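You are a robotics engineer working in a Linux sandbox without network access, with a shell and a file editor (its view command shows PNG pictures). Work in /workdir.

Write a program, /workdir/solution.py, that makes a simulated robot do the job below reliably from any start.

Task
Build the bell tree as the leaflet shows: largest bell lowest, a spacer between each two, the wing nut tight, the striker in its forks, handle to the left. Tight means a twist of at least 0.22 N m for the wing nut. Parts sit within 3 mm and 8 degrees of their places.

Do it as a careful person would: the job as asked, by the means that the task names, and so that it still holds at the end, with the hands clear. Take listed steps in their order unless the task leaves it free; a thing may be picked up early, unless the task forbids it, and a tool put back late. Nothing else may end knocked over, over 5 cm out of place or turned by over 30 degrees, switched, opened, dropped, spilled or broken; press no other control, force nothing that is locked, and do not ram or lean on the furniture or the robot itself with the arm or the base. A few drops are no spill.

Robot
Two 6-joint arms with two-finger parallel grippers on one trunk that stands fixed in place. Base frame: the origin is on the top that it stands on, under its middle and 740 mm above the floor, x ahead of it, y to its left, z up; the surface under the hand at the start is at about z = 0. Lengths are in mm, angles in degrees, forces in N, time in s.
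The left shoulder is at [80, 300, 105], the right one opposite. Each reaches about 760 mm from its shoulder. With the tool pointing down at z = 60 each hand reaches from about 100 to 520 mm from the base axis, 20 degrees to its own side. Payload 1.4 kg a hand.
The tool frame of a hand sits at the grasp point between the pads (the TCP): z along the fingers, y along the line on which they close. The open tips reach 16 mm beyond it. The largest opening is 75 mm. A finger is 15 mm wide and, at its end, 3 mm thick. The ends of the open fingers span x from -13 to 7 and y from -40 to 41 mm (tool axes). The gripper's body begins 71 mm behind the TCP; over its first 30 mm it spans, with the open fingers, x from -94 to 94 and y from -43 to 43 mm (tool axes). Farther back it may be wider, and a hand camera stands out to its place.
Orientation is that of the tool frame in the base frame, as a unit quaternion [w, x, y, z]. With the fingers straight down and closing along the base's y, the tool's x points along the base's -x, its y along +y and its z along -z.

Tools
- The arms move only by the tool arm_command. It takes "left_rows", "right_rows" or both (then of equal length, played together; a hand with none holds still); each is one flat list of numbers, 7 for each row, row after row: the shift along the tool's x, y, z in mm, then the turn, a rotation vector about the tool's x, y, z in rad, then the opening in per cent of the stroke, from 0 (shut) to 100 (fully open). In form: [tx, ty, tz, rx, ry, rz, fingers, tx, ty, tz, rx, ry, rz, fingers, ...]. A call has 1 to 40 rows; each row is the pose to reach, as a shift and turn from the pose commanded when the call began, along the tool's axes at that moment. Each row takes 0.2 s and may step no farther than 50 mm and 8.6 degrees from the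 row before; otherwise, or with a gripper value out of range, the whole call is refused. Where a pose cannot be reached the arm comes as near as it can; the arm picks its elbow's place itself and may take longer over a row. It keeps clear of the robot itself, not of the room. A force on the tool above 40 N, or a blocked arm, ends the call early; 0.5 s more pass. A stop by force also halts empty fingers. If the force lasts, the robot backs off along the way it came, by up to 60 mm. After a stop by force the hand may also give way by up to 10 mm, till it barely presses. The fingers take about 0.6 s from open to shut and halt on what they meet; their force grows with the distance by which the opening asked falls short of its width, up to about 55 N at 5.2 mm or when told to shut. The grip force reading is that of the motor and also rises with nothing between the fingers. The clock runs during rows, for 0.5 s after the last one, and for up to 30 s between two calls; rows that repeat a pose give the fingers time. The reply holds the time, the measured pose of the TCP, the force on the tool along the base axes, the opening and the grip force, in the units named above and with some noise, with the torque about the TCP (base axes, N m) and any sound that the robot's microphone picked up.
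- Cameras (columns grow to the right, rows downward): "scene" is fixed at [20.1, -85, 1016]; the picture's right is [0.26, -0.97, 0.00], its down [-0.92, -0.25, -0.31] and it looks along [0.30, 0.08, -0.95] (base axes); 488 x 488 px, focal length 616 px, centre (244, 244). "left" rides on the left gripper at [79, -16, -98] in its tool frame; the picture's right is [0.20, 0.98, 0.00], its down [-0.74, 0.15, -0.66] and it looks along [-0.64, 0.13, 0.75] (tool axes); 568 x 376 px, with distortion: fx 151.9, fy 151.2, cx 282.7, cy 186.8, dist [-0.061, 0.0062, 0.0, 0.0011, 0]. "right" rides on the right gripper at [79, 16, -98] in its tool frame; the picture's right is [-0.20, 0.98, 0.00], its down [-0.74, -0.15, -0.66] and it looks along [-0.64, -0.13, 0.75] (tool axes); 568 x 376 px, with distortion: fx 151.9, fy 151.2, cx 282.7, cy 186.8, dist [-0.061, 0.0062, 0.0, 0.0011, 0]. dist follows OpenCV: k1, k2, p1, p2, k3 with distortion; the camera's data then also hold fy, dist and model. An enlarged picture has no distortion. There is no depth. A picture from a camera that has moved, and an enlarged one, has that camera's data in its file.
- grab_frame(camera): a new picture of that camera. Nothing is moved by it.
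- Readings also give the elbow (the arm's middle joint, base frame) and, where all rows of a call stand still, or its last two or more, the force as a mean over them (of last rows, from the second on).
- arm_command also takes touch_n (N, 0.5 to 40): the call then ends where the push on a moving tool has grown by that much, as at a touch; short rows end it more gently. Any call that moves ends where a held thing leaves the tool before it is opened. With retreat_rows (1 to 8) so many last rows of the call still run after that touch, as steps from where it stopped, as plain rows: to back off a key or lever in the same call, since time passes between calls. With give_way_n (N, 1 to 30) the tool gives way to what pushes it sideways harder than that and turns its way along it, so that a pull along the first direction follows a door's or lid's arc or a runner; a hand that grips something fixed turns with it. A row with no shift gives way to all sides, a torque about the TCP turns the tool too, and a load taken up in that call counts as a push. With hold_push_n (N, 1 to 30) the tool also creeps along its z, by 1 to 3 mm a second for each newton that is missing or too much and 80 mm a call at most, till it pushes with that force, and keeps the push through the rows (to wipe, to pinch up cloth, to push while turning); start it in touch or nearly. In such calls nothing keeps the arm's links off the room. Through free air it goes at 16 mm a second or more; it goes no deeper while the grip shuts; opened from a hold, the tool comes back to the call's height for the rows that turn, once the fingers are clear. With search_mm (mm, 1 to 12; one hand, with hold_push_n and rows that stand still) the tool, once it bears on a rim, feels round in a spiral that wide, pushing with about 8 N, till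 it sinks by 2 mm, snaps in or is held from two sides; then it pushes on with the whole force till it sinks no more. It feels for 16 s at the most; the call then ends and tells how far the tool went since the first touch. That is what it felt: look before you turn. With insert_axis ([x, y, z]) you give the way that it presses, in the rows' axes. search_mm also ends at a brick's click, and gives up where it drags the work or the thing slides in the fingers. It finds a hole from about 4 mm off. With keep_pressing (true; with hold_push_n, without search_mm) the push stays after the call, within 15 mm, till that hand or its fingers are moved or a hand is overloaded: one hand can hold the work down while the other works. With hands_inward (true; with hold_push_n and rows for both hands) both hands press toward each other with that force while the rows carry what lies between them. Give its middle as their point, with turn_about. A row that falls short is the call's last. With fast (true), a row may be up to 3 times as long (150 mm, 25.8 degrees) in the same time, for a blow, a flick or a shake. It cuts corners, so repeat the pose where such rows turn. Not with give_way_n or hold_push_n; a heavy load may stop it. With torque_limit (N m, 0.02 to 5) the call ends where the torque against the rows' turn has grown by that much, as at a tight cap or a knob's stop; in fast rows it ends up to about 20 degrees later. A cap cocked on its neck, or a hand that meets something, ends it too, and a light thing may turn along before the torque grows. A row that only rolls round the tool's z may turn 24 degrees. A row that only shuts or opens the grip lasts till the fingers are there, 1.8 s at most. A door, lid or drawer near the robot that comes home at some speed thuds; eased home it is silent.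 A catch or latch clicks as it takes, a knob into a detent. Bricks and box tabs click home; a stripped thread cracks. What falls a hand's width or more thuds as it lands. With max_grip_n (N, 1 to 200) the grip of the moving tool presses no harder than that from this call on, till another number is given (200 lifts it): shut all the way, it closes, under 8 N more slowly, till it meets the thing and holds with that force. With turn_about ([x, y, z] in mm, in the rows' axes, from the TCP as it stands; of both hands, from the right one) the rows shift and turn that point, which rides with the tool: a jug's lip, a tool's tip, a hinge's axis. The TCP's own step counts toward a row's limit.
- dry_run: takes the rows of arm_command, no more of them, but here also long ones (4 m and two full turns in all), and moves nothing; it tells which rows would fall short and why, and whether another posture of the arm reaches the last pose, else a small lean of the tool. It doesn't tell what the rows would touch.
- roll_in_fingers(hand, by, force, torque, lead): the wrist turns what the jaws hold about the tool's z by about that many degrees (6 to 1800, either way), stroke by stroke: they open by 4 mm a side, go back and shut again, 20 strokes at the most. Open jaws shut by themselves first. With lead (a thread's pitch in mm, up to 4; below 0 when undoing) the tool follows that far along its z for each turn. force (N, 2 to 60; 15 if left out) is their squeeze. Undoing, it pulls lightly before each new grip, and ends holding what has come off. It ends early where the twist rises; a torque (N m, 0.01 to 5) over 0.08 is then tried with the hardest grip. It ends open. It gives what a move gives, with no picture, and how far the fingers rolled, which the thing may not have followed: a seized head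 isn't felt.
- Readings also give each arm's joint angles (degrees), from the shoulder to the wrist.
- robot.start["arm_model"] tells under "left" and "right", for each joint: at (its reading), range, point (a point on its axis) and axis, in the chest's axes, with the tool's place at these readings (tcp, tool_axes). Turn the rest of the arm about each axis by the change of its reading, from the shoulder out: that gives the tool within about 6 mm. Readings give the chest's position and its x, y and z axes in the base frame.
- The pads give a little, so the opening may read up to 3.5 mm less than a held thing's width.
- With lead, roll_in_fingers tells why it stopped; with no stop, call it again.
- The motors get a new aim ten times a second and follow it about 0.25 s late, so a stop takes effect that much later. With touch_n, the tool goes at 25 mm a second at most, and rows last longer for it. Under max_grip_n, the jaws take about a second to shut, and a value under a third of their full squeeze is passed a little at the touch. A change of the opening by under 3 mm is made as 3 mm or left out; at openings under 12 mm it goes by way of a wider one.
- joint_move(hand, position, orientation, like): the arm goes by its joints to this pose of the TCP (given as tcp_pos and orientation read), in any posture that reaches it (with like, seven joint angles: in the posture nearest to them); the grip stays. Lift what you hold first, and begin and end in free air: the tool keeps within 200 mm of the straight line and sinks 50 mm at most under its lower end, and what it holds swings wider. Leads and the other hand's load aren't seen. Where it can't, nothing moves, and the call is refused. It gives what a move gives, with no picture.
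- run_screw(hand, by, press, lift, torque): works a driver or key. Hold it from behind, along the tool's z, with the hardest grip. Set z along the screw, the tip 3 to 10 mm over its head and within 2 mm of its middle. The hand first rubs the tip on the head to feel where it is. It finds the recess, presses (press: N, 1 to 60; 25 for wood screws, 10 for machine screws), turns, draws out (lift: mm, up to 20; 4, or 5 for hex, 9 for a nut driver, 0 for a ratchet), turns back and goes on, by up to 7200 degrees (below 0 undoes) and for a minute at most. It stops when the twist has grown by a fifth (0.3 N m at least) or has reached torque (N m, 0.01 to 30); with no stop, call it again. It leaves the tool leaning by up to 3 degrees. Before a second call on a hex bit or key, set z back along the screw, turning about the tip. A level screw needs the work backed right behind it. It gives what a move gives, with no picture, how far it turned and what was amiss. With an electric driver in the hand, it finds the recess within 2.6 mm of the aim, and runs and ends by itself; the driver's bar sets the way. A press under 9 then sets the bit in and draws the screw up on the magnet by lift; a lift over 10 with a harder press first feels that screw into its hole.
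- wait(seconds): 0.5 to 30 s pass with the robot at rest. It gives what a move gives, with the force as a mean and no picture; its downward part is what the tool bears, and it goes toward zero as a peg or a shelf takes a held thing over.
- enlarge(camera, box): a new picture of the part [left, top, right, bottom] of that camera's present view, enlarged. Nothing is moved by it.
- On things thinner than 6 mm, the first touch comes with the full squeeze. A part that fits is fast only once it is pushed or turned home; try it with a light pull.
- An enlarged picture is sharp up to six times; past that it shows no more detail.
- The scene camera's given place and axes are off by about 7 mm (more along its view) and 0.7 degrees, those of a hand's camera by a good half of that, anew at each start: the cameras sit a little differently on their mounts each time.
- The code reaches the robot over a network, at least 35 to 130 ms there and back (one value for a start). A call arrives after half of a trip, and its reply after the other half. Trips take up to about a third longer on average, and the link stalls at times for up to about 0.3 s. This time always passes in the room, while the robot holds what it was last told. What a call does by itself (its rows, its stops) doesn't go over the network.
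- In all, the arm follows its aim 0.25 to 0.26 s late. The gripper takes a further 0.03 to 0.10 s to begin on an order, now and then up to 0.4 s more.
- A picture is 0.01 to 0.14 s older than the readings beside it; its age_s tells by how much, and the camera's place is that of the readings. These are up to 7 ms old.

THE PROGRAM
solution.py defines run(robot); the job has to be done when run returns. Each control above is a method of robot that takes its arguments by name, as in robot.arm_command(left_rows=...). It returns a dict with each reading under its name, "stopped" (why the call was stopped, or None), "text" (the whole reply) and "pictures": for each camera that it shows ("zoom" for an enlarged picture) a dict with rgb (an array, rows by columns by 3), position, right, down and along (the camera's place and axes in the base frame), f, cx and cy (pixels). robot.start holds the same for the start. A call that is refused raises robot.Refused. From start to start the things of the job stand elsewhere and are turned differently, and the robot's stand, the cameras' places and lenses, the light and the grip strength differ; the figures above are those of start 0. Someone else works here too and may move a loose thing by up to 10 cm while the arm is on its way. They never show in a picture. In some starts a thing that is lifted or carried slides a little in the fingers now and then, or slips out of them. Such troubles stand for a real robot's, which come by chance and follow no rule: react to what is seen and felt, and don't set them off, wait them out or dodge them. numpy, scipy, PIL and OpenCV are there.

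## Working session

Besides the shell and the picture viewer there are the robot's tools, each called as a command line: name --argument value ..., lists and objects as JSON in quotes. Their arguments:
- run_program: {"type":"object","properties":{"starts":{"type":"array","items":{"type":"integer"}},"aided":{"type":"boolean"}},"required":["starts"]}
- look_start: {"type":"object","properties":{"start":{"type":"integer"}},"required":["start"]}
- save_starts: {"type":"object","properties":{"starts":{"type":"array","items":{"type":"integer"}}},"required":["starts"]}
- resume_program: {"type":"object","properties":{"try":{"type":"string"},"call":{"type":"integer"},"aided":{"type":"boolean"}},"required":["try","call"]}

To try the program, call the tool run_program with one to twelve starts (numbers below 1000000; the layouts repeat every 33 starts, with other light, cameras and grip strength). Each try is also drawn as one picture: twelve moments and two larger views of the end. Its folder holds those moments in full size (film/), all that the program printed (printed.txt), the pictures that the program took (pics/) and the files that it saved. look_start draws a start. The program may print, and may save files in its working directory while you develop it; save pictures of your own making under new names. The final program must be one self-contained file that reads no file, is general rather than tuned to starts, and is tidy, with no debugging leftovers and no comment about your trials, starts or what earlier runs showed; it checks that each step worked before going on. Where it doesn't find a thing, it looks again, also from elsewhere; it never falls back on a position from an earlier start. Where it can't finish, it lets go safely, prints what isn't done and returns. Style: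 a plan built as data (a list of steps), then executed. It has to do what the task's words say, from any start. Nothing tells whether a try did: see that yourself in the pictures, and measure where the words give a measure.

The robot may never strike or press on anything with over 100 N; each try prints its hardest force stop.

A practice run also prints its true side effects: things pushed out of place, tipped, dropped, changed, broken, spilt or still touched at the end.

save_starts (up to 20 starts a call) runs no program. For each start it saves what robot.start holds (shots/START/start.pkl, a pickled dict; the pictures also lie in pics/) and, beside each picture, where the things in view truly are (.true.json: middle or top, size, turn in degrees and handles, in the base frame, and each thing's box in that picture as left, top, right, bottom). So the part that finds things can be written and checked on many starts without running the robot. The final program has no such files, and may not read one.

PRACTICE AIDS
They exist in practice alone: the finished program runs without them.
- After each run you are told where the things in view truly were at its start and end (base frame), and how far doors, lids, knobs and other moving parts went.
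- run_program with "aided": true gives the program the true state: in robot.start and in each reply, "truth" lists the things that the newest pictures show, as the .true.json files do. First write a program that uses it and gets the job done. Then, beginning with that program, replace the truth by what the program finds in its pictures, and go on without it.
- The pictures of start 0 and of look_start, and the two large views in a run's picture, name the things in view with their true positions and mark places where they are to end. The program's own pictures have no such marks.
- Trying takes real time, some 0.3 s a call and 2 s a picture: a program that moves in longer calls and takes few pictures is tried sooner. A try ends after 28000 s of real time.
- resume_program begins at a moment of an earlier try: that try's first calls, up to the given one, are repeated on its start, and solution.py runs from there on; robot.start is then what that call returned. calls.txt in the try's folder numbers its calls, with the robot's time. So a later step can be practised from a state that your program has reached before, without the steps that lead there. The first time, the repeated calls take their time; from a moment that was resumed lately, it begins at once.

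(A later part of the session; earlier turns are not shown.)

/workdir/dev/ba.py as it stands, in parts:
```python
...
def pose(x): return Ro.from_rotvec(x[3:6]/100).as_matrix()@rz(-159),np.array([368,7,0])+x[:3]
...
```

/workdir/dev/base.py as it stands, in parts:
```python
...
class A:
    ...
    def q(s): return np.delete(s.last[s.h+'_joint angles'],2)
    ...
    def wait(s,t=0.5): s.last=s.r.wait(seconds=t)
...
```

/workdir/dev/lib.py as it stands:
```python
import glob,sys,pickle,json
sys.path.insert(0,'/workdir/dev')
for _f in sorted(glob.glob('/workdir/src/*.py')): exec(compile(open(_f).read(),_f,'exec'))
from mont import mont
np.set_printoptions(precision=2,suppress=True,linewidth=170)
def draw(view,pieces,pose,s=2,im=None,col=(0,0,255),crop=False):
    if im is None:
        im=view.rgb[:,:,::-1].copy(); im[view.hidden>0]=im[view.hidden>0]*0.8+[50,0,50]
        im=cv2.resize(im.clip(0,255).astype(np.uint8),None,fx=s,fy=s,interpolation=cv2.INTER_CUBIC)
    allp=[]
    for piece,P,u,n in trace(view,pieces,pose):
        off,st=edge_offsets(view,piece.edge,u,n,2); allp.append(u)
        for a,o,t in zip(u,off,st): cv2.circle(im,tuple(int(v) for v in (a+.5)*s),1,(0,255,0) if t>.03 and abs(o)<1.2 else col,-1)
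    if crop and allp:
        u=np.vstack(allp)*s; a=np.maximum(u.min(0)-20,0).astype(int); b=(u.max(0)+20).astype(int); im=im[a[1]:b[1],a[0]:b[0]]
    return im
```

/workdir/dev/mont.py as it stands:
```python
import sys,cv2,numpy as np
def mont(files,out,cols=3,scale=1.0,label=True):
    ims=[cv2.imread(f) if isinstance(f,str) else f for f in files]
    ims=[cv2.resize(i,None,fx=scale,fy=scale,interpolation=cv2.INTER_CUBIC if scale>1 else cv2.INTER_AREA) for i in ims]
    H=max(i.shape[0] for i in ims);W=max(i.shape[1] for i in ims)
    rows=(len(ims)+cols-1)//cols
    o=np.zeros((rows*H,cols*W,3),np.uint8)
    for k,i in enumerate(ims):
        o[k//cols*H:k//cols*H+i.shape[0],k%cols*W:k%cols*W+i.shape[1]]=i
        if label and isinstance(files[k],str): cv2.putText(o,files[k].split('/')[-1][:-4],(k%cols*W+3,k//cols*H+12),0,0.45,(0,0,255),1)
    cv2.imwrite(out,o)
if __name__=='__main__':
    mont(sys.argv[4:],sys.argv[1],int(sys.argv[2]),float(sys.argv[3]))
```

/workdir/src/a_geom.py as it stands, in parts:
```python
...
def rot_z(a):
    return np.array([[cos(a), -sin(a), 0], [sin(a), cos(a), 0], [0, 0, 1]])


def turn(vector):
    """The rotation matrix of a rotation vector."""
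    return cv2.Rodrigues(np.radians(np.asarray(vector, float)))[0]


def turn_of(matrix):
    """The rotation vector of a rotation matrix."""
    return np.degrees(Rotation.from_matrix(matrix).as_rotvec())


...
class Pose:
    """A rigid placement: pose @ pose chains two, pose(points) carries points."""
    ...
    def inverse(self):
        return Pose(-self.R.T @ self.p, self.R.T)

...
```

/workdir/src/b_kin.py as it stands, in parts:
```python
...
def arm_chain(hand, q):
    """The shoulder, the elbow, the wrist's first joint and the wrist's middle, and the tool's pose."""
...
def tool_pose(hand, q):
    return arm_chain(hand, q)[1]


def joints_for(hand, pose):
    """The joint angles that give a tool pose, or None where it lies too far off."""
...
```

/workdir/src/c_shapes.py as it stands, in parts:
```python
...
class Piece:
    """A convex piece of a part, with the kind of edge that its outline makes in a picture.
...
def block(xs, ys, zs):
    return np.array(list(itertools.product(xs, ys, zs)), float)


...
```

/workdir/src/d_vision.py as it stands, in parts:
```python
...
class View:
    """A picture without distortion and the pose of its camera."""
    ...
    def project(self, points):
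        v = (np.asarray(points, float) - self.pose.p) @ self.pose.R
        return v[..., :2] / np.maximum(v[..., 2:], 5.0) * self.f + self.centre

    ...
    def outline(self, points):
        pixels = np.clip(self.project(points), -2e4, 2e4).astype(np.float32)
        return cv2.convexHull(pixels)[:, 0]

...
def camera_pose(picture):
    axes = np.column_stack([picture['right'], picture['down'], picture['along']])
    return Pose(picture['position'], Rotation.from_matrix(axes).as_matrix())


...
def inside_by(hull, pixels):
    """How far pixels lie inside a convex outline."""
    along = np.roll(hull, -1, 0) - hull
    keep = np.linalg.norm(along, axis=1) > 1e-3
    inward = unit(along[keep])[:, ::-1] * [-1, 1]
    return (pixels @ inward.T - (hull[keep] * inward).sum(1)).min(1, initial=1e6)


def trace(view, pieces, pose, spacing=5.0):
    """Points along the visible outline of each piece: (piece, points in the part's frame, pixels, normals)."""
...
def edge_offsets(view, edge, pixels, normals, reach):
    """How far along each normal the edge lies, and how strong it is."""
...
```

```bash
cd /workdir && cat > dev/t1.py <<'EOF'
from lib import *
np.set_printoptions(precision=4)
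def rd(s,h):
    w,x,y,z=s[h+'_orientation']; return Pose(s[h+'_tcp_pos'],Rotation.from_quat([x,y,z,w]).as_matrix())
for h in ('left','right'):
    for k in range(5):
        s=pickle.load(open(f'shots/{k}/start.pkl','rb'))
        m=rd(s,h).inverse()@camera_pose(s['pictures'][h]); print(h,k,m.p,turn_of(m.R), s['pictures'][h]['dist'],s['pictures'][h]['right'],s[h+'_orientation'])
log=pickle.load(open('runs/009_start0/log.pkl','rb'))
for l in log[:19]+log[19:30]:
    m=Pose(*l['pose']).inverse()@camera_pose(l['pic']); print(l['h'],l['tag'],m.p,turn_of(m.R), joints_for(l['h'],Pose(*l['pose']))-l['q'])
EOF
python3 dev/t1.py
```

```text
left 0 [ 78.1886 -15.8069 -97.7585] [-34.4694 -27.8774  74.7407] [-0.061   0.0062  0.      0.0011  0.    ] [-0.2088  0.9779 -0.009 ] [-0.001, -0.003, 1.0, -0.006]
left 1 [ 79.2478 -15.5588 -97.5449] [-34.3865 -28.0243  74.5692] [-0.061   0.0062  0.      0.0011  0.    ] [-0.2085  0.9779 -0.0116] [-0.003, -0.002, 1.0, -0.006]
left 2 [ 78.02   -15.8265 -97.8796] [-34.2992 -28.067   74.8206] [-0.061   0.0062  0.      0.0011  0.    ] [-0.2023  0.9792 -0.0095] [-0.003, -0.001, 1.0, -0.005]
left 3 [ 79.459  -16.5449 -97.8082] [-34.369  -27.9838  74.6298] [-0.061   0.0062  0.      0.0011  0.    ] [-0.1764  0.9778 -0.1132] [0.251, -0.001, 0.968, -0.007]
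left 4 [ 79.3187 -16.1133 -97.6089] [-34.3138 -27.9671  74.6677] [-0.061   0.0062  0.      0.0011  0.    ] [-0.2053  0.9786 -0.0131] [-0.003, -0.001, 1.0, -0.007]
right 0 [ 79.497   15.2529 -97.4324] [-29.6873 -36.134   96.7776] [-0.061   0.0062  0.      0.0011  0.    ] [0.2092 0.9779 0.0081] [-0.006, 0.004, 1.0, 0.004]
right 1 [ 77.9102  15.3256 -97.5768] [-29.5191 -36.2551  96.7847] [-0.061   0.0062  0.      0.0011  0.    ] [0.2044 0.9789 0.0076] [-0.005, 0.001, 1.0, 0.005]
right 2 [ 79.7504  15.6641 -97.8701] [-29.4306 -36.3097  96.8949] [-0.061   0.0062  0.      0.0011  0.    ] [0.2085 0.978  0.0076] [-0.003, 0.002, 1.0, 0.005]
right 3 [ 80.5197  17.3619 -94.9797] [-29.4269 -36.3481  96.7649] [-0.061   0.0062  0.      0.0011  0.    ] [ 0.1989  0.98   -0.0103] [-0.001, -0.002, 1.0, -0.004]
right 4 [ 77.1181  16.0628 -97.5337] [-29.5867 -36.1769  96.762 ] [-0.061   0.0062  0.      0.0011  0.    ] [0.2093 0.9778 0.0101] [-0.002, 0.004, 1.0, 0.005]
left tips100 [ 77.9764 -16.296  -97.5678] [-34.5167 -27.9956  74.6147] [ 0.0197  0.1097 -0.0418  0.058  -0.0118 -0.0119]
left tips50 [ 78.0453 -16.4838 -97.5686] [-34.5546 -27.9733  74.6129] [ 0.0197  0.1077 -0.017   0.0353 -0.0118 -0.1119]
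left tips0 [ 78.045  -16.4834 -97.6686] [-34.5436 -27.9588  74.6314] [ 0.0395  0.0961 -0.0832  0.0131 -0.0117 -0.0921]
right tips100 [ 79.0112  15.3894 -97.5267] [-29.661  -36.1419  96.9052] [ 0.0123  0.0653 -0.088   0.0801  0.0599  0.0066]
right tips50 [ 79.0111  15.39   -97.4267] [-29.613  -36.1554  96.8301] [ 0.0286  0.0527 -0.0746  0.0795  0.0599  0.0229]
right tips0 [ 78.8824  15.4284 -97.5678] [-29.5455 -36.1517  96.798 ] [-0.0221  0.0342 -0.0291  0.0009 -0.0438 -0.0277]
left bell88 [ 78.5617 -15.8801 -96.7046] [-34.4841 -27.966   74.7787] [-0.0435  0.0253 -0.125   0.1773  0.0022  0.0275]
left bell72 [ 78.1624 -15.6384 -97.3606] [-34.4251 -27.8601  74.7891] [-0.0262 -0.0746  0.0612 -0.1401 -0.0209 -0.0492]
left spacer [ 78.354  -15.8386 -97.3251] [-34.5233 -27.908   74.7986] [-0.084   0.0771 -0.0152  0.0219 -0.0926  0.0119]
left nutside [ 79.4322 -15.5109 -97.6396] [-34.32   -27.814   74.7612] [-0.0691  0.0883 -0.0784  0.0503 -0.0672 -0.0402]
left nutside [ 78.4933 -15.6523 -97.6275] [-34.4592 -27.8966  74.7192] [ 0.0479  0.0908 -0.0793 -0.0247 -0.0052 -0.0214]
left nutside [ 77.8825 -16.2822 -97.3732] [-34.5671 -27.9231  74.72  ] [-0.1373 -0.0516  0.022  -0.0443 -0.0759 -0.0936]
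right bell96 [ 79.4352  16.1295 -98.215 ] [-29.596  -36.2516  96.9531] [-0.026  -0.0725 -0.0063  0.1034  0.0367 -0.0951]
right bell80 [ 79.4593  16.1682 -98.1636] [-29.4777 -36.2988  96.8788] [-0.1616 -0.0517 -0.0115 -0.0803 -0.1525 -0.2259]
right bell64 [ 79.6399  15.6206 -98.3427] [-29.5737 -36.1421  96.8887] [ 0.0309 -0.036   0.0048 -0.0666  0.0032  0.0454]
right bell56 [ 79.4682  16.0077 -98.3473] [-29.5679 -36.1755  96.8189] [ 0.0434 -0.1083  0.1003 -0.0103 -0.0417  0.0665]
right striker [ 79.7898  15.6673 -97.3035] [-29.5548 -36.2103  96.7608] [-0.0831 -0.0507  0.0128  0.0479 -0.0675 -0.0277]
right finger [ 79.641   16.7924 -98.4003] [-29.6172 -36.3492  96.8888] [-0.0423 -0.0357  0.0154  0.0226 -0.0352 -0.133 ]
right finger [ 79.641   16.7924 -98.4003] [-29.6194 -36.3505  96.8903] [-0.0423 -0.0357  0.0154  0.0226 -0.0352 -0.133 ]
left stand [ 78.7671 -15.3292 -97.7523] [-34.3067 -27.8919  74.8581] [-0.0081  0.0068  0.0611 -0.0801  0.017   0.1283]
left tip [ 78.7671 -15.3292 -97.7523] [-34.3026 -27.8922  74.8574] [-0.0081  0.0068  0.0611 -0.0801  0.017   0.1283]
left stand [ 78.9275 -15.4327 -97.7005] [-34.3706 -27.9202  74.6628] [ 0.1002  0.0209 -0.0432  0.0284  0.065  -0.0176]
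left tip [ 78.9275 -15.4327 -97.7005] [-34.3706 -27.9202  74.6628] [ 0.1002  0.0209 -0.0432  0.0284  0.065  -0.0176]
left stand [ 78.3941 -15.3907 -97.5135] [-34.3523 -27.9175  74.7701] [-0.0157  0.0815 -0.0473  0.0372  0.118   0.0947]
left tip [ 78.3941 -15.3907 -97.5135] [-34.3506 -27.9193  74.7683] [-0.0157  0.0815 -0.0473  0.0372  0.118   0.0947]
left stand [ 78.3255 -15.9076 -97.2563] [-34.4521 -27.8715  74.828 ] [ 0.0334 -0.0708  0.0783 -0.1241 -0.0268  0.0181]
left tip [ 78.3255 -15.9076 -97.2563] [-34.4523 -27.8713  74.8284] [ 0.0334 -0.0708  0.0783 -0.1241 -0.0268  0.0181]
left stand [ 78.6431 -15.4242 -97.7422] [-34.2496 -27.865   74.7529] [-0.0098 -0.1288  0.2067 -0.1076  0.1051 -0.0037]
left tip [ 78.6431 -15.4242 -97.7422] [-34.2496 -27.865   74.7529] [-0.0098 -0.1288  0.2067 -0.1076  0.1051 -0.0037]
left stand [ 78.9193 -15.3343 -97.8427] [-34.2883 -27.9116  74.8223] [ 0.0576 -0.0041  0.051  -0.0701  0.018   0.1065]
```

```bash
cd /workdir && cat > dev/t1.py <<'EOF'
from lib import *
log=pickle.load(open('runs/009_start0/log.pkl','rb'))
for h in ('left','right'):
    L=[l for l in log if l['h']==h and l['tag'] not in ('tip','tips50','tips0')]
    Ms=[tool_pose(h,l['q']).inverse()@camera_pose(l['pic']) for l in L]
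    m=np.mean([M.p for M in Ms],0); print(h,m,np.std([M.p for M in Ms],0),np.mean([turn_of(M.R) for M in Ms],0))
    for l in L[:12]:
        T=tool_pose(h,l['q']); print(l['tag'],'read-fk',l['pose'][0]-T.p,'cam-fk',l['pic']['position']-T(m), 'at',T.p)
EOF
python3 dev/t1.py
```

```text
left [ 78.62 -15.72 -97.61] [0.52 0.25 0.31] [-34.38 -27.87  74.73]
tips100 read-fk [ 0.05 -0.09 -0.18] cam-fk [ 1.02 -0.25 -0.05] at [251.05 400.29 152.18]
bell88 read-fk [-0.11  0.26  0.29] cam-fk [ 0.52 -0.03 -0.25] at [427.31 325.44  96.81]
bell72 read-fk [0.3  0.05 0.34] cam-fk [0.74 0.11 0.08] at [417.2  175.55  82.26]
spacer read-fk [-0.07  0.05 -0.22] cam-fk [ 0.37 -0.09 -0.13] at [291.47 334.15  67.72]
nutside read-fk [ 0.11 -0.06  0.17] cam-fk [ 0.34  0.75 -0.11] at [184.29 222.96  63.03]
nutside read-fk [ 0.31 -0.34  0.06] cam-fk [ 0.48 -0.23  0.06] at [183.09 220.14  66.34]
nutside read-fk [0.17 0.12 0.04] cam-fk [ 1.07 -0.09 -0.04] at [184.83 216.88  71.06]
stand read-fk [ 0.04 -0.02 -0.28] cam-fk [ 0.08  0.21 -0.23] at [308.76 126.22 135.88]
stand read-fk [-0.08 -0.25  0.1 ] cam-fk [0.08 0.24 0.07] at [287.78 165.05 161.7 ]
stand read-fk [ 0.38  0.11 -0.2 ] cam-fk [ 0.63 -0.06 -0.22] at [258.72  65.09 213.  ]
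stand read-fk [-0.22 -0.24  0.05] cam-fk [ 0.2 -0.4 -0. ] at [195.52  -4.66 182.75]
stand read-fk [ 0.11  0.42 -0.02] cam-fk [0.17 0.52 0.07] at [355.69   0.18 257.52]
right [ 79.58  16.26 -98.25] [0.24 0.56 0.26] [-29.61 -36.25  96.83]
tips100 read-fk [-0.02 -0.13  0.14] cam-fk [ 0.33 -1.12 -0.49] at [ 252.12 -451.57  150.06]
bell96 read-fk [-0.21 -0.46  0.31] cam-fk [-0.05 -0.58  0.37] at [ 400.41 -169.04   87.09]
bell80 read-fk [ 0.41 -0.42  0.33] cam-fk [ 0.37 -0.79  0.06] at [ 312.59 -287.78   89.67]
bell64 read-fk [0.25 0.24 0.32] cam-fk [ 0.07 -0.39  0.16] at [ 449.45 -290.54   81.78]
bell56 read-fk [-0.52  0.16 -0.11] cam-fk [-0.36 -0.12  0.01] at [ 304.92 -170.16   85.51]
striker read-fk [-0.13 -0.16  0.13] cam-fk [-0.25 -0.75 -0.73] at [ 158.13 -181.64   63.77]
finger read-fk [ 0.15 -0.29  0.02] cam-fk [-0.26 -0.18  0.09] at [187.45  -6.91 207.68]
finger read-fk [ 0.15 -0.29  0.02] cam-fk [-0.26 -0.18  0.09] at [187.45  -6.91 207.68]
stand read-fk [-0.05 -0.32  0.01] cam-fk [-0.24  0.1  -0.27] at [269.45 -91.58 137.79]
stand read-fk [ 0.06 -0.32 -0.1 ] cam-fk [ 0.2  -0.78  0.03] at [235.44 -67.98 216.8 ]
stand read-fk [ 0.08 -0.12  0.42] cam-fk [-0.71  0.24  0.27] at [ 331.12 -126.68  166.48]
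stand read-fk [ 0.21  0.33 -0.25] cam-fk [-0.01  0.21 -0.18] at [ 255.19 -155.63  216.85]
```

```bash
cd /workdir && cat > dev/t1.py <<'EOF'
from lib import *
log=pickle.load(open('runs/009_start0/log.pkl','rb'))
offL=np.array([-0.85,0.91,-0.12,2.99,1.12,-3.44]); offR=np.array([-0.55,0.83,0.24,0.09,-1.05,-0.62])
ims=[]
for i in (17,18):
    l=log[i]; 
    qL=joints_for('left',Pose(*l['other'])); TL=tool_pose('left',qL+offL)
    read=Pose(*l['pose']); m=read.inverse()@camera_pose(l['pic'])
    cam=tool_pose('right',l['q']+offR)@m@Pose([2.16,.57,4.62],turn([-.09,-.39,-.45]))
    v=View(l['pic'],TL.inverse()@cam); print(v.pose.p,v.pose.R[:,2])
    y=-11.25*np.sign(-v.pose.p[1])
    s=2; im=cv2.resize((np.clip((v.rgb/255)**.5,0,1)*255).astype(np.uint8)[:,:,::-1],None,fx=s,fy=s,interpolation=cv2.INTER_CUBIC)
    st=5 if i==17 else 20
    for x in range(-100,41,st):
        for z in range(-120,31,st):
            u=(v.project([x,y,z])+.5)*s
            cv2.circle(im,tuple(int(a) for a in u),3 if x==0 or z==0 else 1,(0,0,255),-1)
    ims.append(im)
mont(ims,'dev/m.png',1,1.0)
EOF
python3 dev/t1.py
```

```text
[ -68.48 -262.65  -11.8 ] [0.05 0.99 0.16]
[ -68.48 -262.65  -11.81] [0.05 0.99 0.16]
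```

View /workdir/dev/m.png

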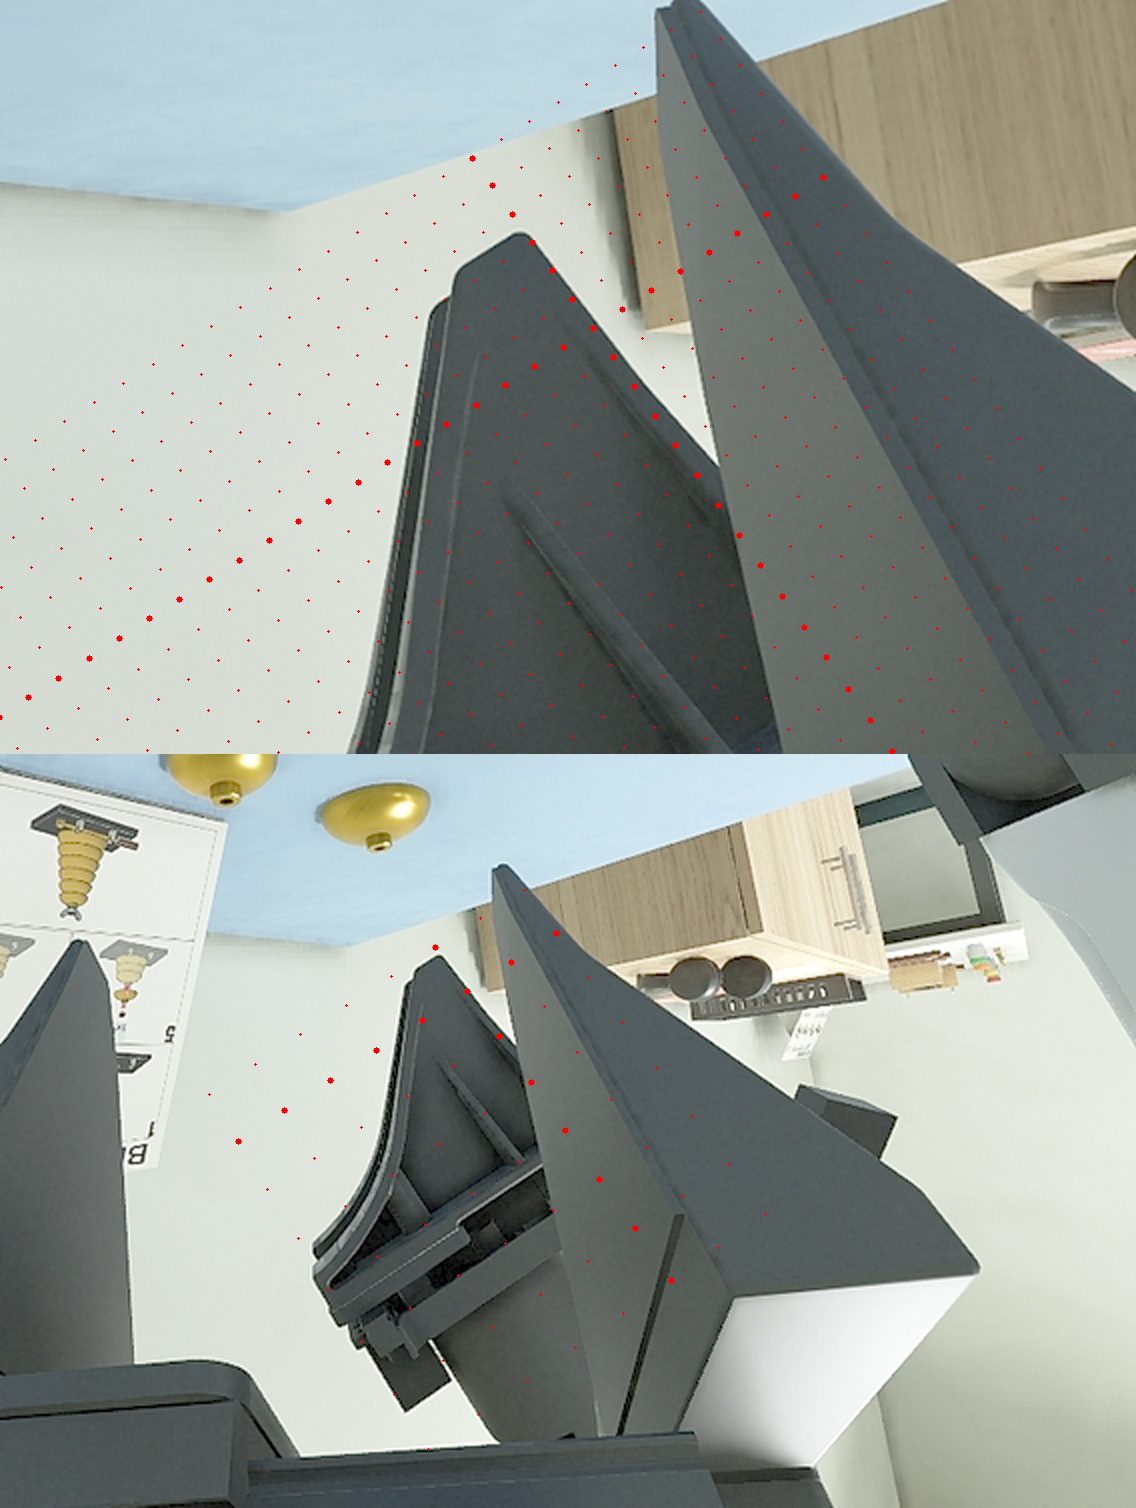

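```bash
cd /workdir && cat > dev/tipfit.py <<'EOF'
from lib import *
log=pickle.load(open('runs/009_start0/log.pkl','rb'))
def mount0(h):
    s=SIDE[h]; A=np.array([[.2015*s,.9795,0],[-.739,.1515*s,-.657],[-.643,.133*s,.754]]).T
    return Pose([79,-16*s,-97.7],Rotation.from_matrix(A).as_matrix())
def pieces(p,op):
    xlo,t0,shi,slo,st,r,g=p; out=[]
    for s in (1,-1):
        def sec(z,inset=0):
            d=16-z; return block((5+shi*d-inset,xlo-slo*d+inset),(s*(op/2+g),s*(op/2+g+t0+st*d-inset)),(z,))
        out.append(Piece(np.vstack([sec(16,r),sec(16-r),sec(-3)]),'dark'))
        out.append(Piece(np.vstack([sec(-1),sec(-30)]),None))
    return out
def setup(x,l):
    h=l['h']; M=mount0(h); d=x[7:10] if h=='left' else x[10:13]
    return View(l['pic'],Pose(M.p+d,M.R)),pieces(x[:7],l['open'])
x=np.array([-8,3,.16,.75,.25,1,0, -1,0,-2, 2,0,4.])
x0=x.copy()
for it,reach in enumerate([20,14,10,6,4,3,2,2,2]):
    obs=[]
    for l in log[:6]:
        v,P=setup(x,l)
        for piece,pts,u,n in trace(v,P,Pose(),3):
            off,st=edge_offsets(v,'dark',u,n,reach); k=st>.05
            obs.append((l,P.index(piece),(u+n*off[:,None])[k]))
    def res(y):
        out=[]
        for l,i,u in obs:
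            v,P=setup(y,l); out.append(inside_by(v.outline(P[i].points).astype(float),u))
        return np.r_[np.concatenate(out),(y-x0)/[3,1,.1,.1,.1,.5,.5,3,3,3,3,3,3]]
    r=least_squares(res,x,loss='cauchy',f_scale=reach/4,diff_step=None,x_scale=[1,1,.05,.05,.05,1,1,1,1,1,1,1,1],jac=lambda y:np.array([(res(y+e*.02)-res(y-e*.02))/.04 for e in np.eye(13)]).T); x=r.x
    print(reach,x,np.median(abs(r.fun)))
ims=[]
for l in log[:6]:
    v,P=setup(x,l); print(l['open']); ims.append(draw(v,P,Pose(),1.5 and 2)[150:650])
mont(ims,'dev/m.png',2,0.8)
EOF
python3 dev/tipfit.py
```

```text
20 [-6.08  0.47  0.04  0.91  0.3  -1.62 -0.14 -0.98  0.41  0.37 -8.56  1.07 10.09] 0.8794430658644785
14 [-5.51  0.83  0.08  0.93  0.25 -1.43 -0.1  -0.78  0.39 -0.11 -8.44  1.08  9.14] 0.7321177105486001
10 [-5.47  0.76  0.09  0.94  0.25 -1.5  -0.04 -0.59  0.33 -0.35 -8.26  1.13  8.96] 0.6575940110732574
6 [-5.47  0.77  0.1   0.94  0.24 -1.5   0.05 -0.36  0.26 -0.74 -8.05  1.21  8.6 ] 0.44476931656240026
4 [-5.47  0.79  0.1   0.94  0.24 -1.52  0.12 -0.18  0.22 -1.   -7.89  1.25  8.37] 0.34819653018823615
3 [-6.06  2.57  0.02  0.89  0.18 -0.2   0.21 -0.42  0.15 -2.62 -8.26  1.32  6.73] 0.13874392199630847
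2 [-6.04  2.66  0.01  0.9   0.18 -0.12  0.22 -0.43  0.14 -2.76 -8.29  1.33  6.59] 0.10199082121806669
2 [-6.11  2.73  0.    0.89  0.18 -0.05  0.22 -0.48  0.14 -2.82 -8.34  1.33  6.53] 0.10723711624791576
2 [-6.1   2.75  0.    0.89  0.18 -0.04  0.22 -0.49  0.14 -2.82 -8.35  1.33  6.54] 0.10571346179239072
74.9
37.8
0.0
74.9
37.8
0.0
```

View /workdir/dev/m.png

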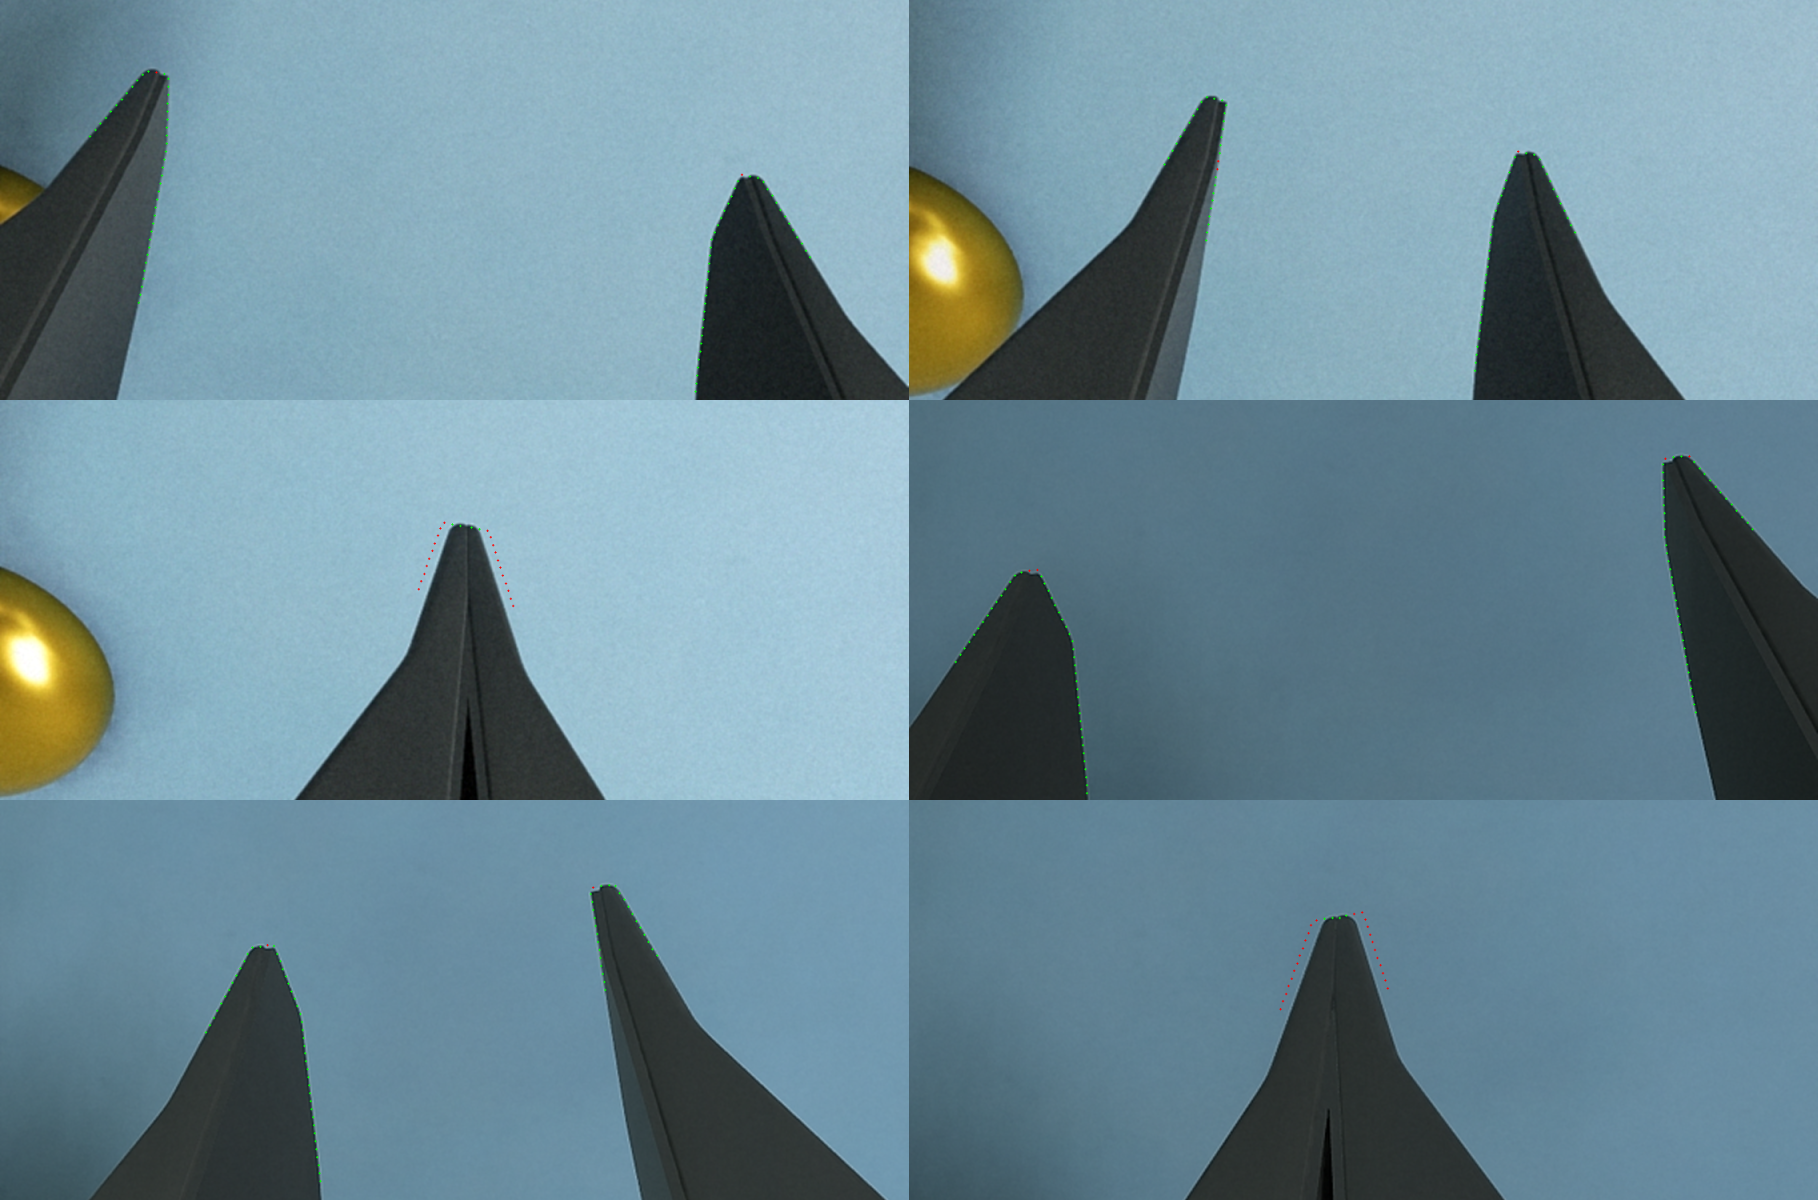

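```bash
cd /workdir && cat > dev/errfit.py <<'EOF'
from lib import *
D=pickle.load(open('dev/cal.pkl','rb'))
def mount0(h):
    s=SIDE[h]; A=np.array([[.2015*s,.9795,0],[-.739,.1515*s,-.657],[-.643,.133*s,.754]]).T
    return Pose([79,-16*s,-97.7],Rotation.from_matrix(A).as_matrix())
def grav(h,q):
    def U(q):
        pts,T=arm_chain(h,q)
        return 9.81e-3*(1.3*(pts[0][2]+pts[1][2])/2+0.9*(pts[1][2]*0.4+pts[2][2]*.6)+0.45*pts[2][2]+0.4*pts[3][2]+0.8*T([-44,0,-100])[2])
    return np.array([(U(q+e*.01)-U(q-e*.01))/np.radians(.02) for e in np.eye(6)])
tips={'left':np.array([-.49,.14,-2.82]),'right':np.array([-8.35,1.33,6.54])}
for h in ('left','right'):
    d=[x for x in D if x['h']==h and x['sup']>0.8]
    for l in d: l['q']=joints_for(h,Pose(*l['read'])); l['g']=grav(h,l['q'])
    mount=mount0(h); print(h,turn_of(mount.R.T@(Pose(*d[0]['read']).inverse()@Pose(*d[0]['cam'])).R))
    for mode in ('off','off+grav','off+base','off+grav+base'):
        def res(x):
            out=[]
            S=Pose([368+x[0],7+x[1],0],rot_z(-159+x[2]))
            M=Pose(mount.p+x[3:6],turn(x[6:9])@mount.R)
            B=Pose(x[21:24],turn(x[24:27])) if 'base' in mode else Pose()
            for l in d:
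                dq=x[9:15].copy()
                if 'grav' in mode: dq-=x[15:21]*l['g']
                P=B@tool_pose(h,l['q']+dq)@M@Pose(*l['seen'])
                a=ROD+[0,0,150]
                out+=list((P(a)-S(a))/0.7)+list(turn_of(P.R@S.R.T)/0.25)
            return np.r_[out,x[:3]/.4,x[3:6]/8,x[6:9]/.4,x[9:15]/4,x[15:21]/.5,x[21:24]/3,x[24:27]/1]
        r=least_squares(res,np.zeros(27)); x=r.x
        e=r.fun[:6*len(d)].reshape(-1,6)*[.7,.7,.7,.25,.25,.25]
        print(mode,'rms',np.sqrt((e**2).mean(0)),'\n  S',x[:3],'mount-tips',x[3:6]-tips[h],x[6:9],'\n  off',x[9:15],'grav',x[15:21],'base',x[21:27])
    print(e)
EOF
python3 dev/errfit.py
```

```text
left [0.09 0.01 0.06]
off rms [1.77 1.25 1.64 0.28 0.3  0.32] 
  S [-1.58  1.32  0.99] mount-tips [0.83 0.25 0.16] [-0.07 -0.26  0.03] 
  off [-0.78  1.06 -0.23  2.92  1.15 -3.64] grav [0. 0. 0. 0. 0. 0.] base [0. 0. 0. 0. 0. 0.]
off+grav rms [1.49 1.11 0.83 0.37 0.36 0.3 ] 
  S [-0.85  0.61  1.1 ] mount-tips [ 1.92 -0.34  4.51] [-0.09 -0.43  0.04] 
  off [-0.84  1.34 -6.12  3.86  1.14 -3.59] grav [0.   0.02 0.78 0.4  0.73 0.  ] base [0. 0. 0. 0. 0. 0.]
off+base rms [1.02 1.09 1.04 0.22 0.25 0.3 ] 
  S [-0.07 -0.02  0.41] mount-tips [ 5.37 -0.38  0.08] [ 0.2  -0.35  0.03] 
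  off [-2.    0.04  0.78  3.04  0.97 -3.32] grav [ 0.  0. -0.  0. -0. -0.] base [ 3.76  0.98 -1.07  0.45 -0.48 -1.91]
off+grav+base rms [0.86 1.01 0.74 0.18 0.26 0.28] 
  S [-0.08 -0.01  0.41] mount-tips [ 5.25 -0.88  2.01] [ 0.16 -0.08  0.03] 
  off [-2.3  -0.3  -2.08  3.33  0.97 -3.2 ] grav [-0.    0.14  0.48  0.19  0.75 -0.  ] base [ 4.39  0.39  0.83 -0.16 -1.14 -2.34]
[[-1.03 -1.12 -0.34  0.    0.28 -0.33]
 [ 0.03 -0.07  0.89  0.12  0.02  0.03]
 [ 1.01  0.48 -0.64 -0.06 -0.12  0.27]
 [-1.66  0.27 -0.96 -0.04 -0.59  0.88]
 [-0.14  2.57  0.65 -0.28 -0.17 -0.13]
 [ 0.33  1.13  1.15  0.26  0.3  -0.12]
 [-0.04  0.16 -0.81 -0.09  0.17 -0.  ]
 [ 1.14 -1.84 -0.04 -0.07 -0.14 -0.04]
 [-0.46  0.17  1.37 -0.1   0.59 -0.12]
 [ 0.19 -0.56  0.43  0.12 -0.08  0.08]
 [ 0.11  0.08 -0.77 -0.27 -0.01 -0.07]
 [-1.66 -0.77  0.01  0.38  0.01 -0.41]
 [ 1.27 -0.58 -0.92 -0.13 -0.16  0.08]
 [ 0.3   0.81 -0.13  0.03  0.1  -0.07]
 [ 0.39 -0.75  0.06  0.14 -0.09  0.11]]
right [-0.12 -0.01  0.04]
off rms [0.66 0.88 0.89 0.3  0.33 0.25] 
  S [0.06 0.03 0.13] mount-tips [ 5.03  0.7  -3.7 ] [ 0.49  0.05 -0.02] 
  off [-0.53  0.77  0.28 -0.01 -0.92 -0.74] grav [0. 0. 0. 0. 0. 0.] base [0. 0. 0. 0. 0. 0.]
off+grav rms [0.64 0.82 0.89 0.29 0.32 0.23] 
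  S [-0.05 -0.08  0.17] mount-tips [ 4.84  0.7  -3.29] [ 0.44 -0.04 -0.02] 
  off [-0.53  0.55  0.35  0.12 -0.85 -0.76] grav [ 0.    0.04 -0.01  0.01  0.74  0.  ] base [0. 0. 0. 0. 0. 0.]
off+base rms [0.44 0.79 0.75 0.25 0.29 0.21] 
  S [-0.01  0.01 -0.08] mount-tips [ 4.51  0.15 -3.89] [ 0.16  0.36 -0.02] 
  off [-0.96  0.95 -0.13  0.37 -1.14 -0.47] grav [ 0.  0.  0. -0.  0.  0.] base [ 0.61 -0.44 -4.77 -0.25 -0.83  0.21]
off+grav+base rms [0.44 0.78 0.76 0.24 0.28 0.2 ] 
  S [-0.01 -0.01 -0.  ] mount-tips [ 4.93 -0.1  -3.91] [ 0.15  0.35 -0.01] 
  off [-1.12  0.46  0.1   0.42 -1.06 -0.47] grav [-0.    0.05  0.01 -0.    0.51  0.  ] base [ 0.84  0.62 -4.15 -0.17 -0.85  0.46]
[[ 0.38 -1.42 -0.11  0.11 -0.01  0.09]
 [-0.79  0.52  0.15  0.15  0.16 -0.1 ]
 [-0.25  0.63  1.04 -0.54  0.52  0.05]
 [-0.07 -0.7   0.52  0.01  0.02 -0.24]
 [ 0.1   0.75 -0.14 -0.18 -0.21 -0.2 ]
 [ 0.93 -1.35  0.74 -0.1   0.37 -0.27]
 [-0.44 -0.    1.14 -0.17  0.36 -0.03]
 [ 0.39  0.96 -1.4   0.2  -0.06  0.42]
 [-0.   -0.1  -0.38  0.05 -0.33  0.09]
 [-0.14  0.41 -0.69  0.43 -0.3   0.23]
 [-0.14  0.25 -0.67  0.05 -0.27 -0.04]]
```

```bash
cd /workdir
cat > dev/x_servo.py <<'EOF'
import sys; sys.path.insert(0,'/workdir/dev')
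from lib import *
def quat(R): x,y,z,w=Rotation.from_matrix(R).as_quat(); return [float(w),float(x),float(y),float(z)]
class A:
    def __init__(s,robot,h):
        s.r,s.h=robot,h; s.read(robot.start); s.c=s.q.copy(); s.jm(s.q)
    def read(s,r):
        s.last=r; w,x,y,z=r[s.h+'_orientation']; s.q=joints_for(s.h,Pose(r[s.h+'_tcp_pos'],Rotation.from_quat([x,y,z,w]).as_matrix()))
    def jm(s,q):
        T=tool_pose(s.h,q); s.read(s.r.joint_move(hand=s.h,position=T.p.tolist(),orientation=quat(T.R))); s.c=np.array(q,float)
    def rows(s,cs,**kw):
        T0=tool_pose(s.h,s.c).inverse(); out=[]
        for c in cs:
            D=T0@tool_pose(s.h,c); out+=[*D.p,*np.radians(turn_of(D.R)),100]
        s.read(s.r.arm_command(**{s.h+'_rows':[float(v) for v in out]},**kw)); s.c=np.array(cs[-1],float)
def run(robot):
    a=A(robot,'left')
    q0=joints_for('left',Pose([380,300,160],aim(0,35)))
    a.jm(q0); print(a.last['text'])
    for k in range(4): a.read(robot.wait(seconds=0.5)); print('wait',a.last['t'],a.q-a.c)
    a.read(robot.wait(seconds=5)); print('wait',a.last['t'],a.q-a.c)
    # staircase on all joints
    for d in [2,.3,.3,.1,.1,.1,-1,-.3,-.3,-.3,-.3,-.3,-.1,-.1,2.0,.2,.2,.2,-3,3,-1.5,1.5]:
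        b=a.q.copy(); a.rows([a.c+d]*2); e=a.q-a.c; m=a.q-b; b=a.q.copy()
        a.read(robot.wait(seconds=1.0)); print('%5.1f'%d,'moved',m,'lag',e,'creep',a.q-b,'f',a.last['left_mean force'] if 'left_mean force' in a.last else a.last['left_ft_force'])
    T0=tool_pose('left',a.c).inverse()
    for p,R in (([110,234,20],aim(-53,0)),([110,234,20],aim(-53,-35)),([400,300,-30],aim(0,0)),([30,50,100],aim(-90,0))):
        D=T0@Pose(p,R); r=robot.dry_run(left_rows=[float(v) for v in [*D.p,*np.radians(turn_of(D.R)),30]]); print({k:v for k,v in r.items()})
EOF
cp dev/x_servo.py solution.py
```

```text
(no output)
```

run_program --starts '[0]'

```text
start 0: the program crashed; ended at 58 s after 44 calls; force stops 0; side effects: none; picture: runs/010_start0/film.png
truly, at the start (base frame, mm): bell tree stand middle [368.0, 7.0, 89.0], turned -159.0 degrees; cup bell middle [400.0, -170.0, 18.0], turned -91.0 degrees; spacer middle [152.0, 54.0, 5.0], turned -121.0 degrees; cup bell middle [427.0, 324.0, 17.0], turned -125.0 degrees; spacer middle [251.0, 159.0, 5.0], turned -77.0 degrees; cup bell middle [307.0, -288.0, 16.0], turned -7.0 degrees; spacer middle [323.0, 151.0, 5.0], turned 88.0 degrees; cup bell middle [426.0, 174.0, 15.0], turned 132.0 degrees; spacer middle [288.0, 333.0, 5.0], turned -54.0 degrees; cup bell middle [459.0, -291.0, 14.0], turned -70.0 degrees; spacer middle [110.0, 234.0, 5.0], turned -125.0 degrees; cup bell middle [299.0, -172.0, 13.0], turned -81.0 degrees; striker middle [160.0, -180.0, 7.0], turned -106.0 degrees; wing nut middle [186.0, 219.0, 9.0], turned 178.0 degrees; leaflet middle [598.0, 23.0, 133.0], turned -89.0 degrees
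truly, at the end (base frame, mm): bell tree stand middle [368.0, 7.0, 89.0], turned -159.0 degrees; cup bell middle [400.0, -170.0, 18.0], turned -91.0 degrees; spacer middle [152.0, 54.0, 5.0], turned -121.0 degrees; cup bell middle [427.0, 324.0, 17.0], turned -125.0 degrees; spacer middle [251.0, 159.0, 5.0], turned -77.0 degrees; cup bell middle [307.0, -288.0, 16.0], turned -7.0 degrees; spacer middle [323.0, 151.0, 5.0], turned 88.0 degrees; cup bell middle [426.0, 174.0, 15.0], turned 132.0 degrees; spacer middle [288.0, 333.0, 5.0], turned -54.0 degrees; cup bell middle [459.0, -291.0, 14.0], turned -70.0 degrees; spacer middle [110.0, 234.0, 5.0], turned -125.0 degrees; cup bell middle [299.0, -172.0, 13.0], turned -81.0 degrees; striker middle [160.0, -180.0, 7.0], turned -106.0 degrees; wing nut middle [186.0, 219.0, 9.0], turned 178.0 degrees; leaflet middle [598.0, 23.0, 133.0], turned -89.0 degrees
2] lag [0.61 0.61 0.51 0.77 0.62 0.76] creep [-0.23 -0.01 -0.01  0.01 -0.22 -0.17] f [-0.31, -0.34, -1.26]
 -0.3 moved [-0.45  0.   -0.07 -0.17 -0.43 -0.35] lag [0.23 0.9  0.73 0.91 0.27 0.54] creep [ 0.   -0.05  0.01 -0.07  0.   -0.  ] f [0.67, -0.63, -0.91]
 -0.3 moved [-0.06 -0.14 -0.2  -0.14 -0.05 -0.18] lag [0.47 1.01 0.84 1.   0.52 0.66] creep [-0.02 -0.08  0.04 -0.1   0.02  0.09] f [-0.1, -0.77, -1.56]
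 -0.3 moved [-0.05 -0.33 -0.12 -0.25  0.07 -0.2 ] lag [0.7  0.9  1.06 0.95 0.92 0.86] creep [ 0.   -0.01 -0.08 -0.05 -0.03 -0.11] f [-0.02, -0.71, -1.52]
 -0.3 moved [-0.68 -0.35 -0.07 -0.66 -0.6  -0.29] lag [0.32 0.84 1.21 0.54 0.6  0.76] creep [-0.08  0.04 -0.1   0.06 -0.15 -0.03] f [0.04, -0.48, -1.52]
 -0.1 moved [-0.    0.01 -0.33  0.07 -0.03 -0.11] lag [0.34 0.99 0.88 0.77 0.52 0.71] creep [ 0.   -0.05  0.01 -0.07  0.   -0.  ] f [-0.16, -0.73, -1.55]
 -0.1 moved [-0.15  0.04 -0.13 -0.02 -0.3  -0.07] lag [0.29 1.08 0.87 0.77 0.33 0.74] creep [ 0.05  0.05 -0.11  0.06  0.17  0.12] f [0.02, -0.72, -1.37]
  2.0 moved [1.1  0.25 0.37 0.7  0.58 0.24] lag [-0.55 -0.62 -0.87 -0.47 -0.92 -0.9 ] creep [ 0.04 -0.04  0.08 -0.04  0.02  0.04] f [0.05, 1.0, 0.72]
  0.2 moved [0.28 0.   0.43 0.05 0.38 0.31] lag [-0.42 -0.86 -0.56 -0.65 -0.72 -0.75] creep [-0.    0.1  -0.07  0.08 -0.    0.  ] f [-0.35, 0.62, 1.05]
  0.2 moved [0.31 0.56 0.06 0.34 0.34 0.24] lag [-0.31 -0.4  -0.77 -0.43 -0.58 -0.71] creep [ 0.   -0.02  0.04 -0.02  0.    0.  ] f [-0.16, 0.86, 0.47]
  0.2 moved [ 0.11 -0.06  0.11 -0.02  0.05  0.1 ] lag [-0.4  -0.68 -0.82 -0.67 -0.73 -0.82] creep [ 0.13  0.11 -0.1   0.11  0.06  0.11] f [0.06, 0.92, 0.89]
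Traceback (most recent call last):
  File "solution.py", line 24, in run
    b=a.q.copy(); a.rows([a.c+d]*2); e=a.q-a.c; m=a.q-b; b=a.q.copy()
                  ~~~~~~^^^^^^^^^^^
  File "solution.py", line 15, in rows
    s.read(s.r.arm_command(**{s.h+'_rows':[float(v) for v in out]},**kw)); s.c=np.array(cs[-1],float)
           ~~~~~~~~~~~~~~~^^^^^^^^^^^^^^^^^^^^^^^^^^^^^^^^^^^^^^^^^^^^^^
Refused: row 1 steps farther than a row can; nothing moved
```

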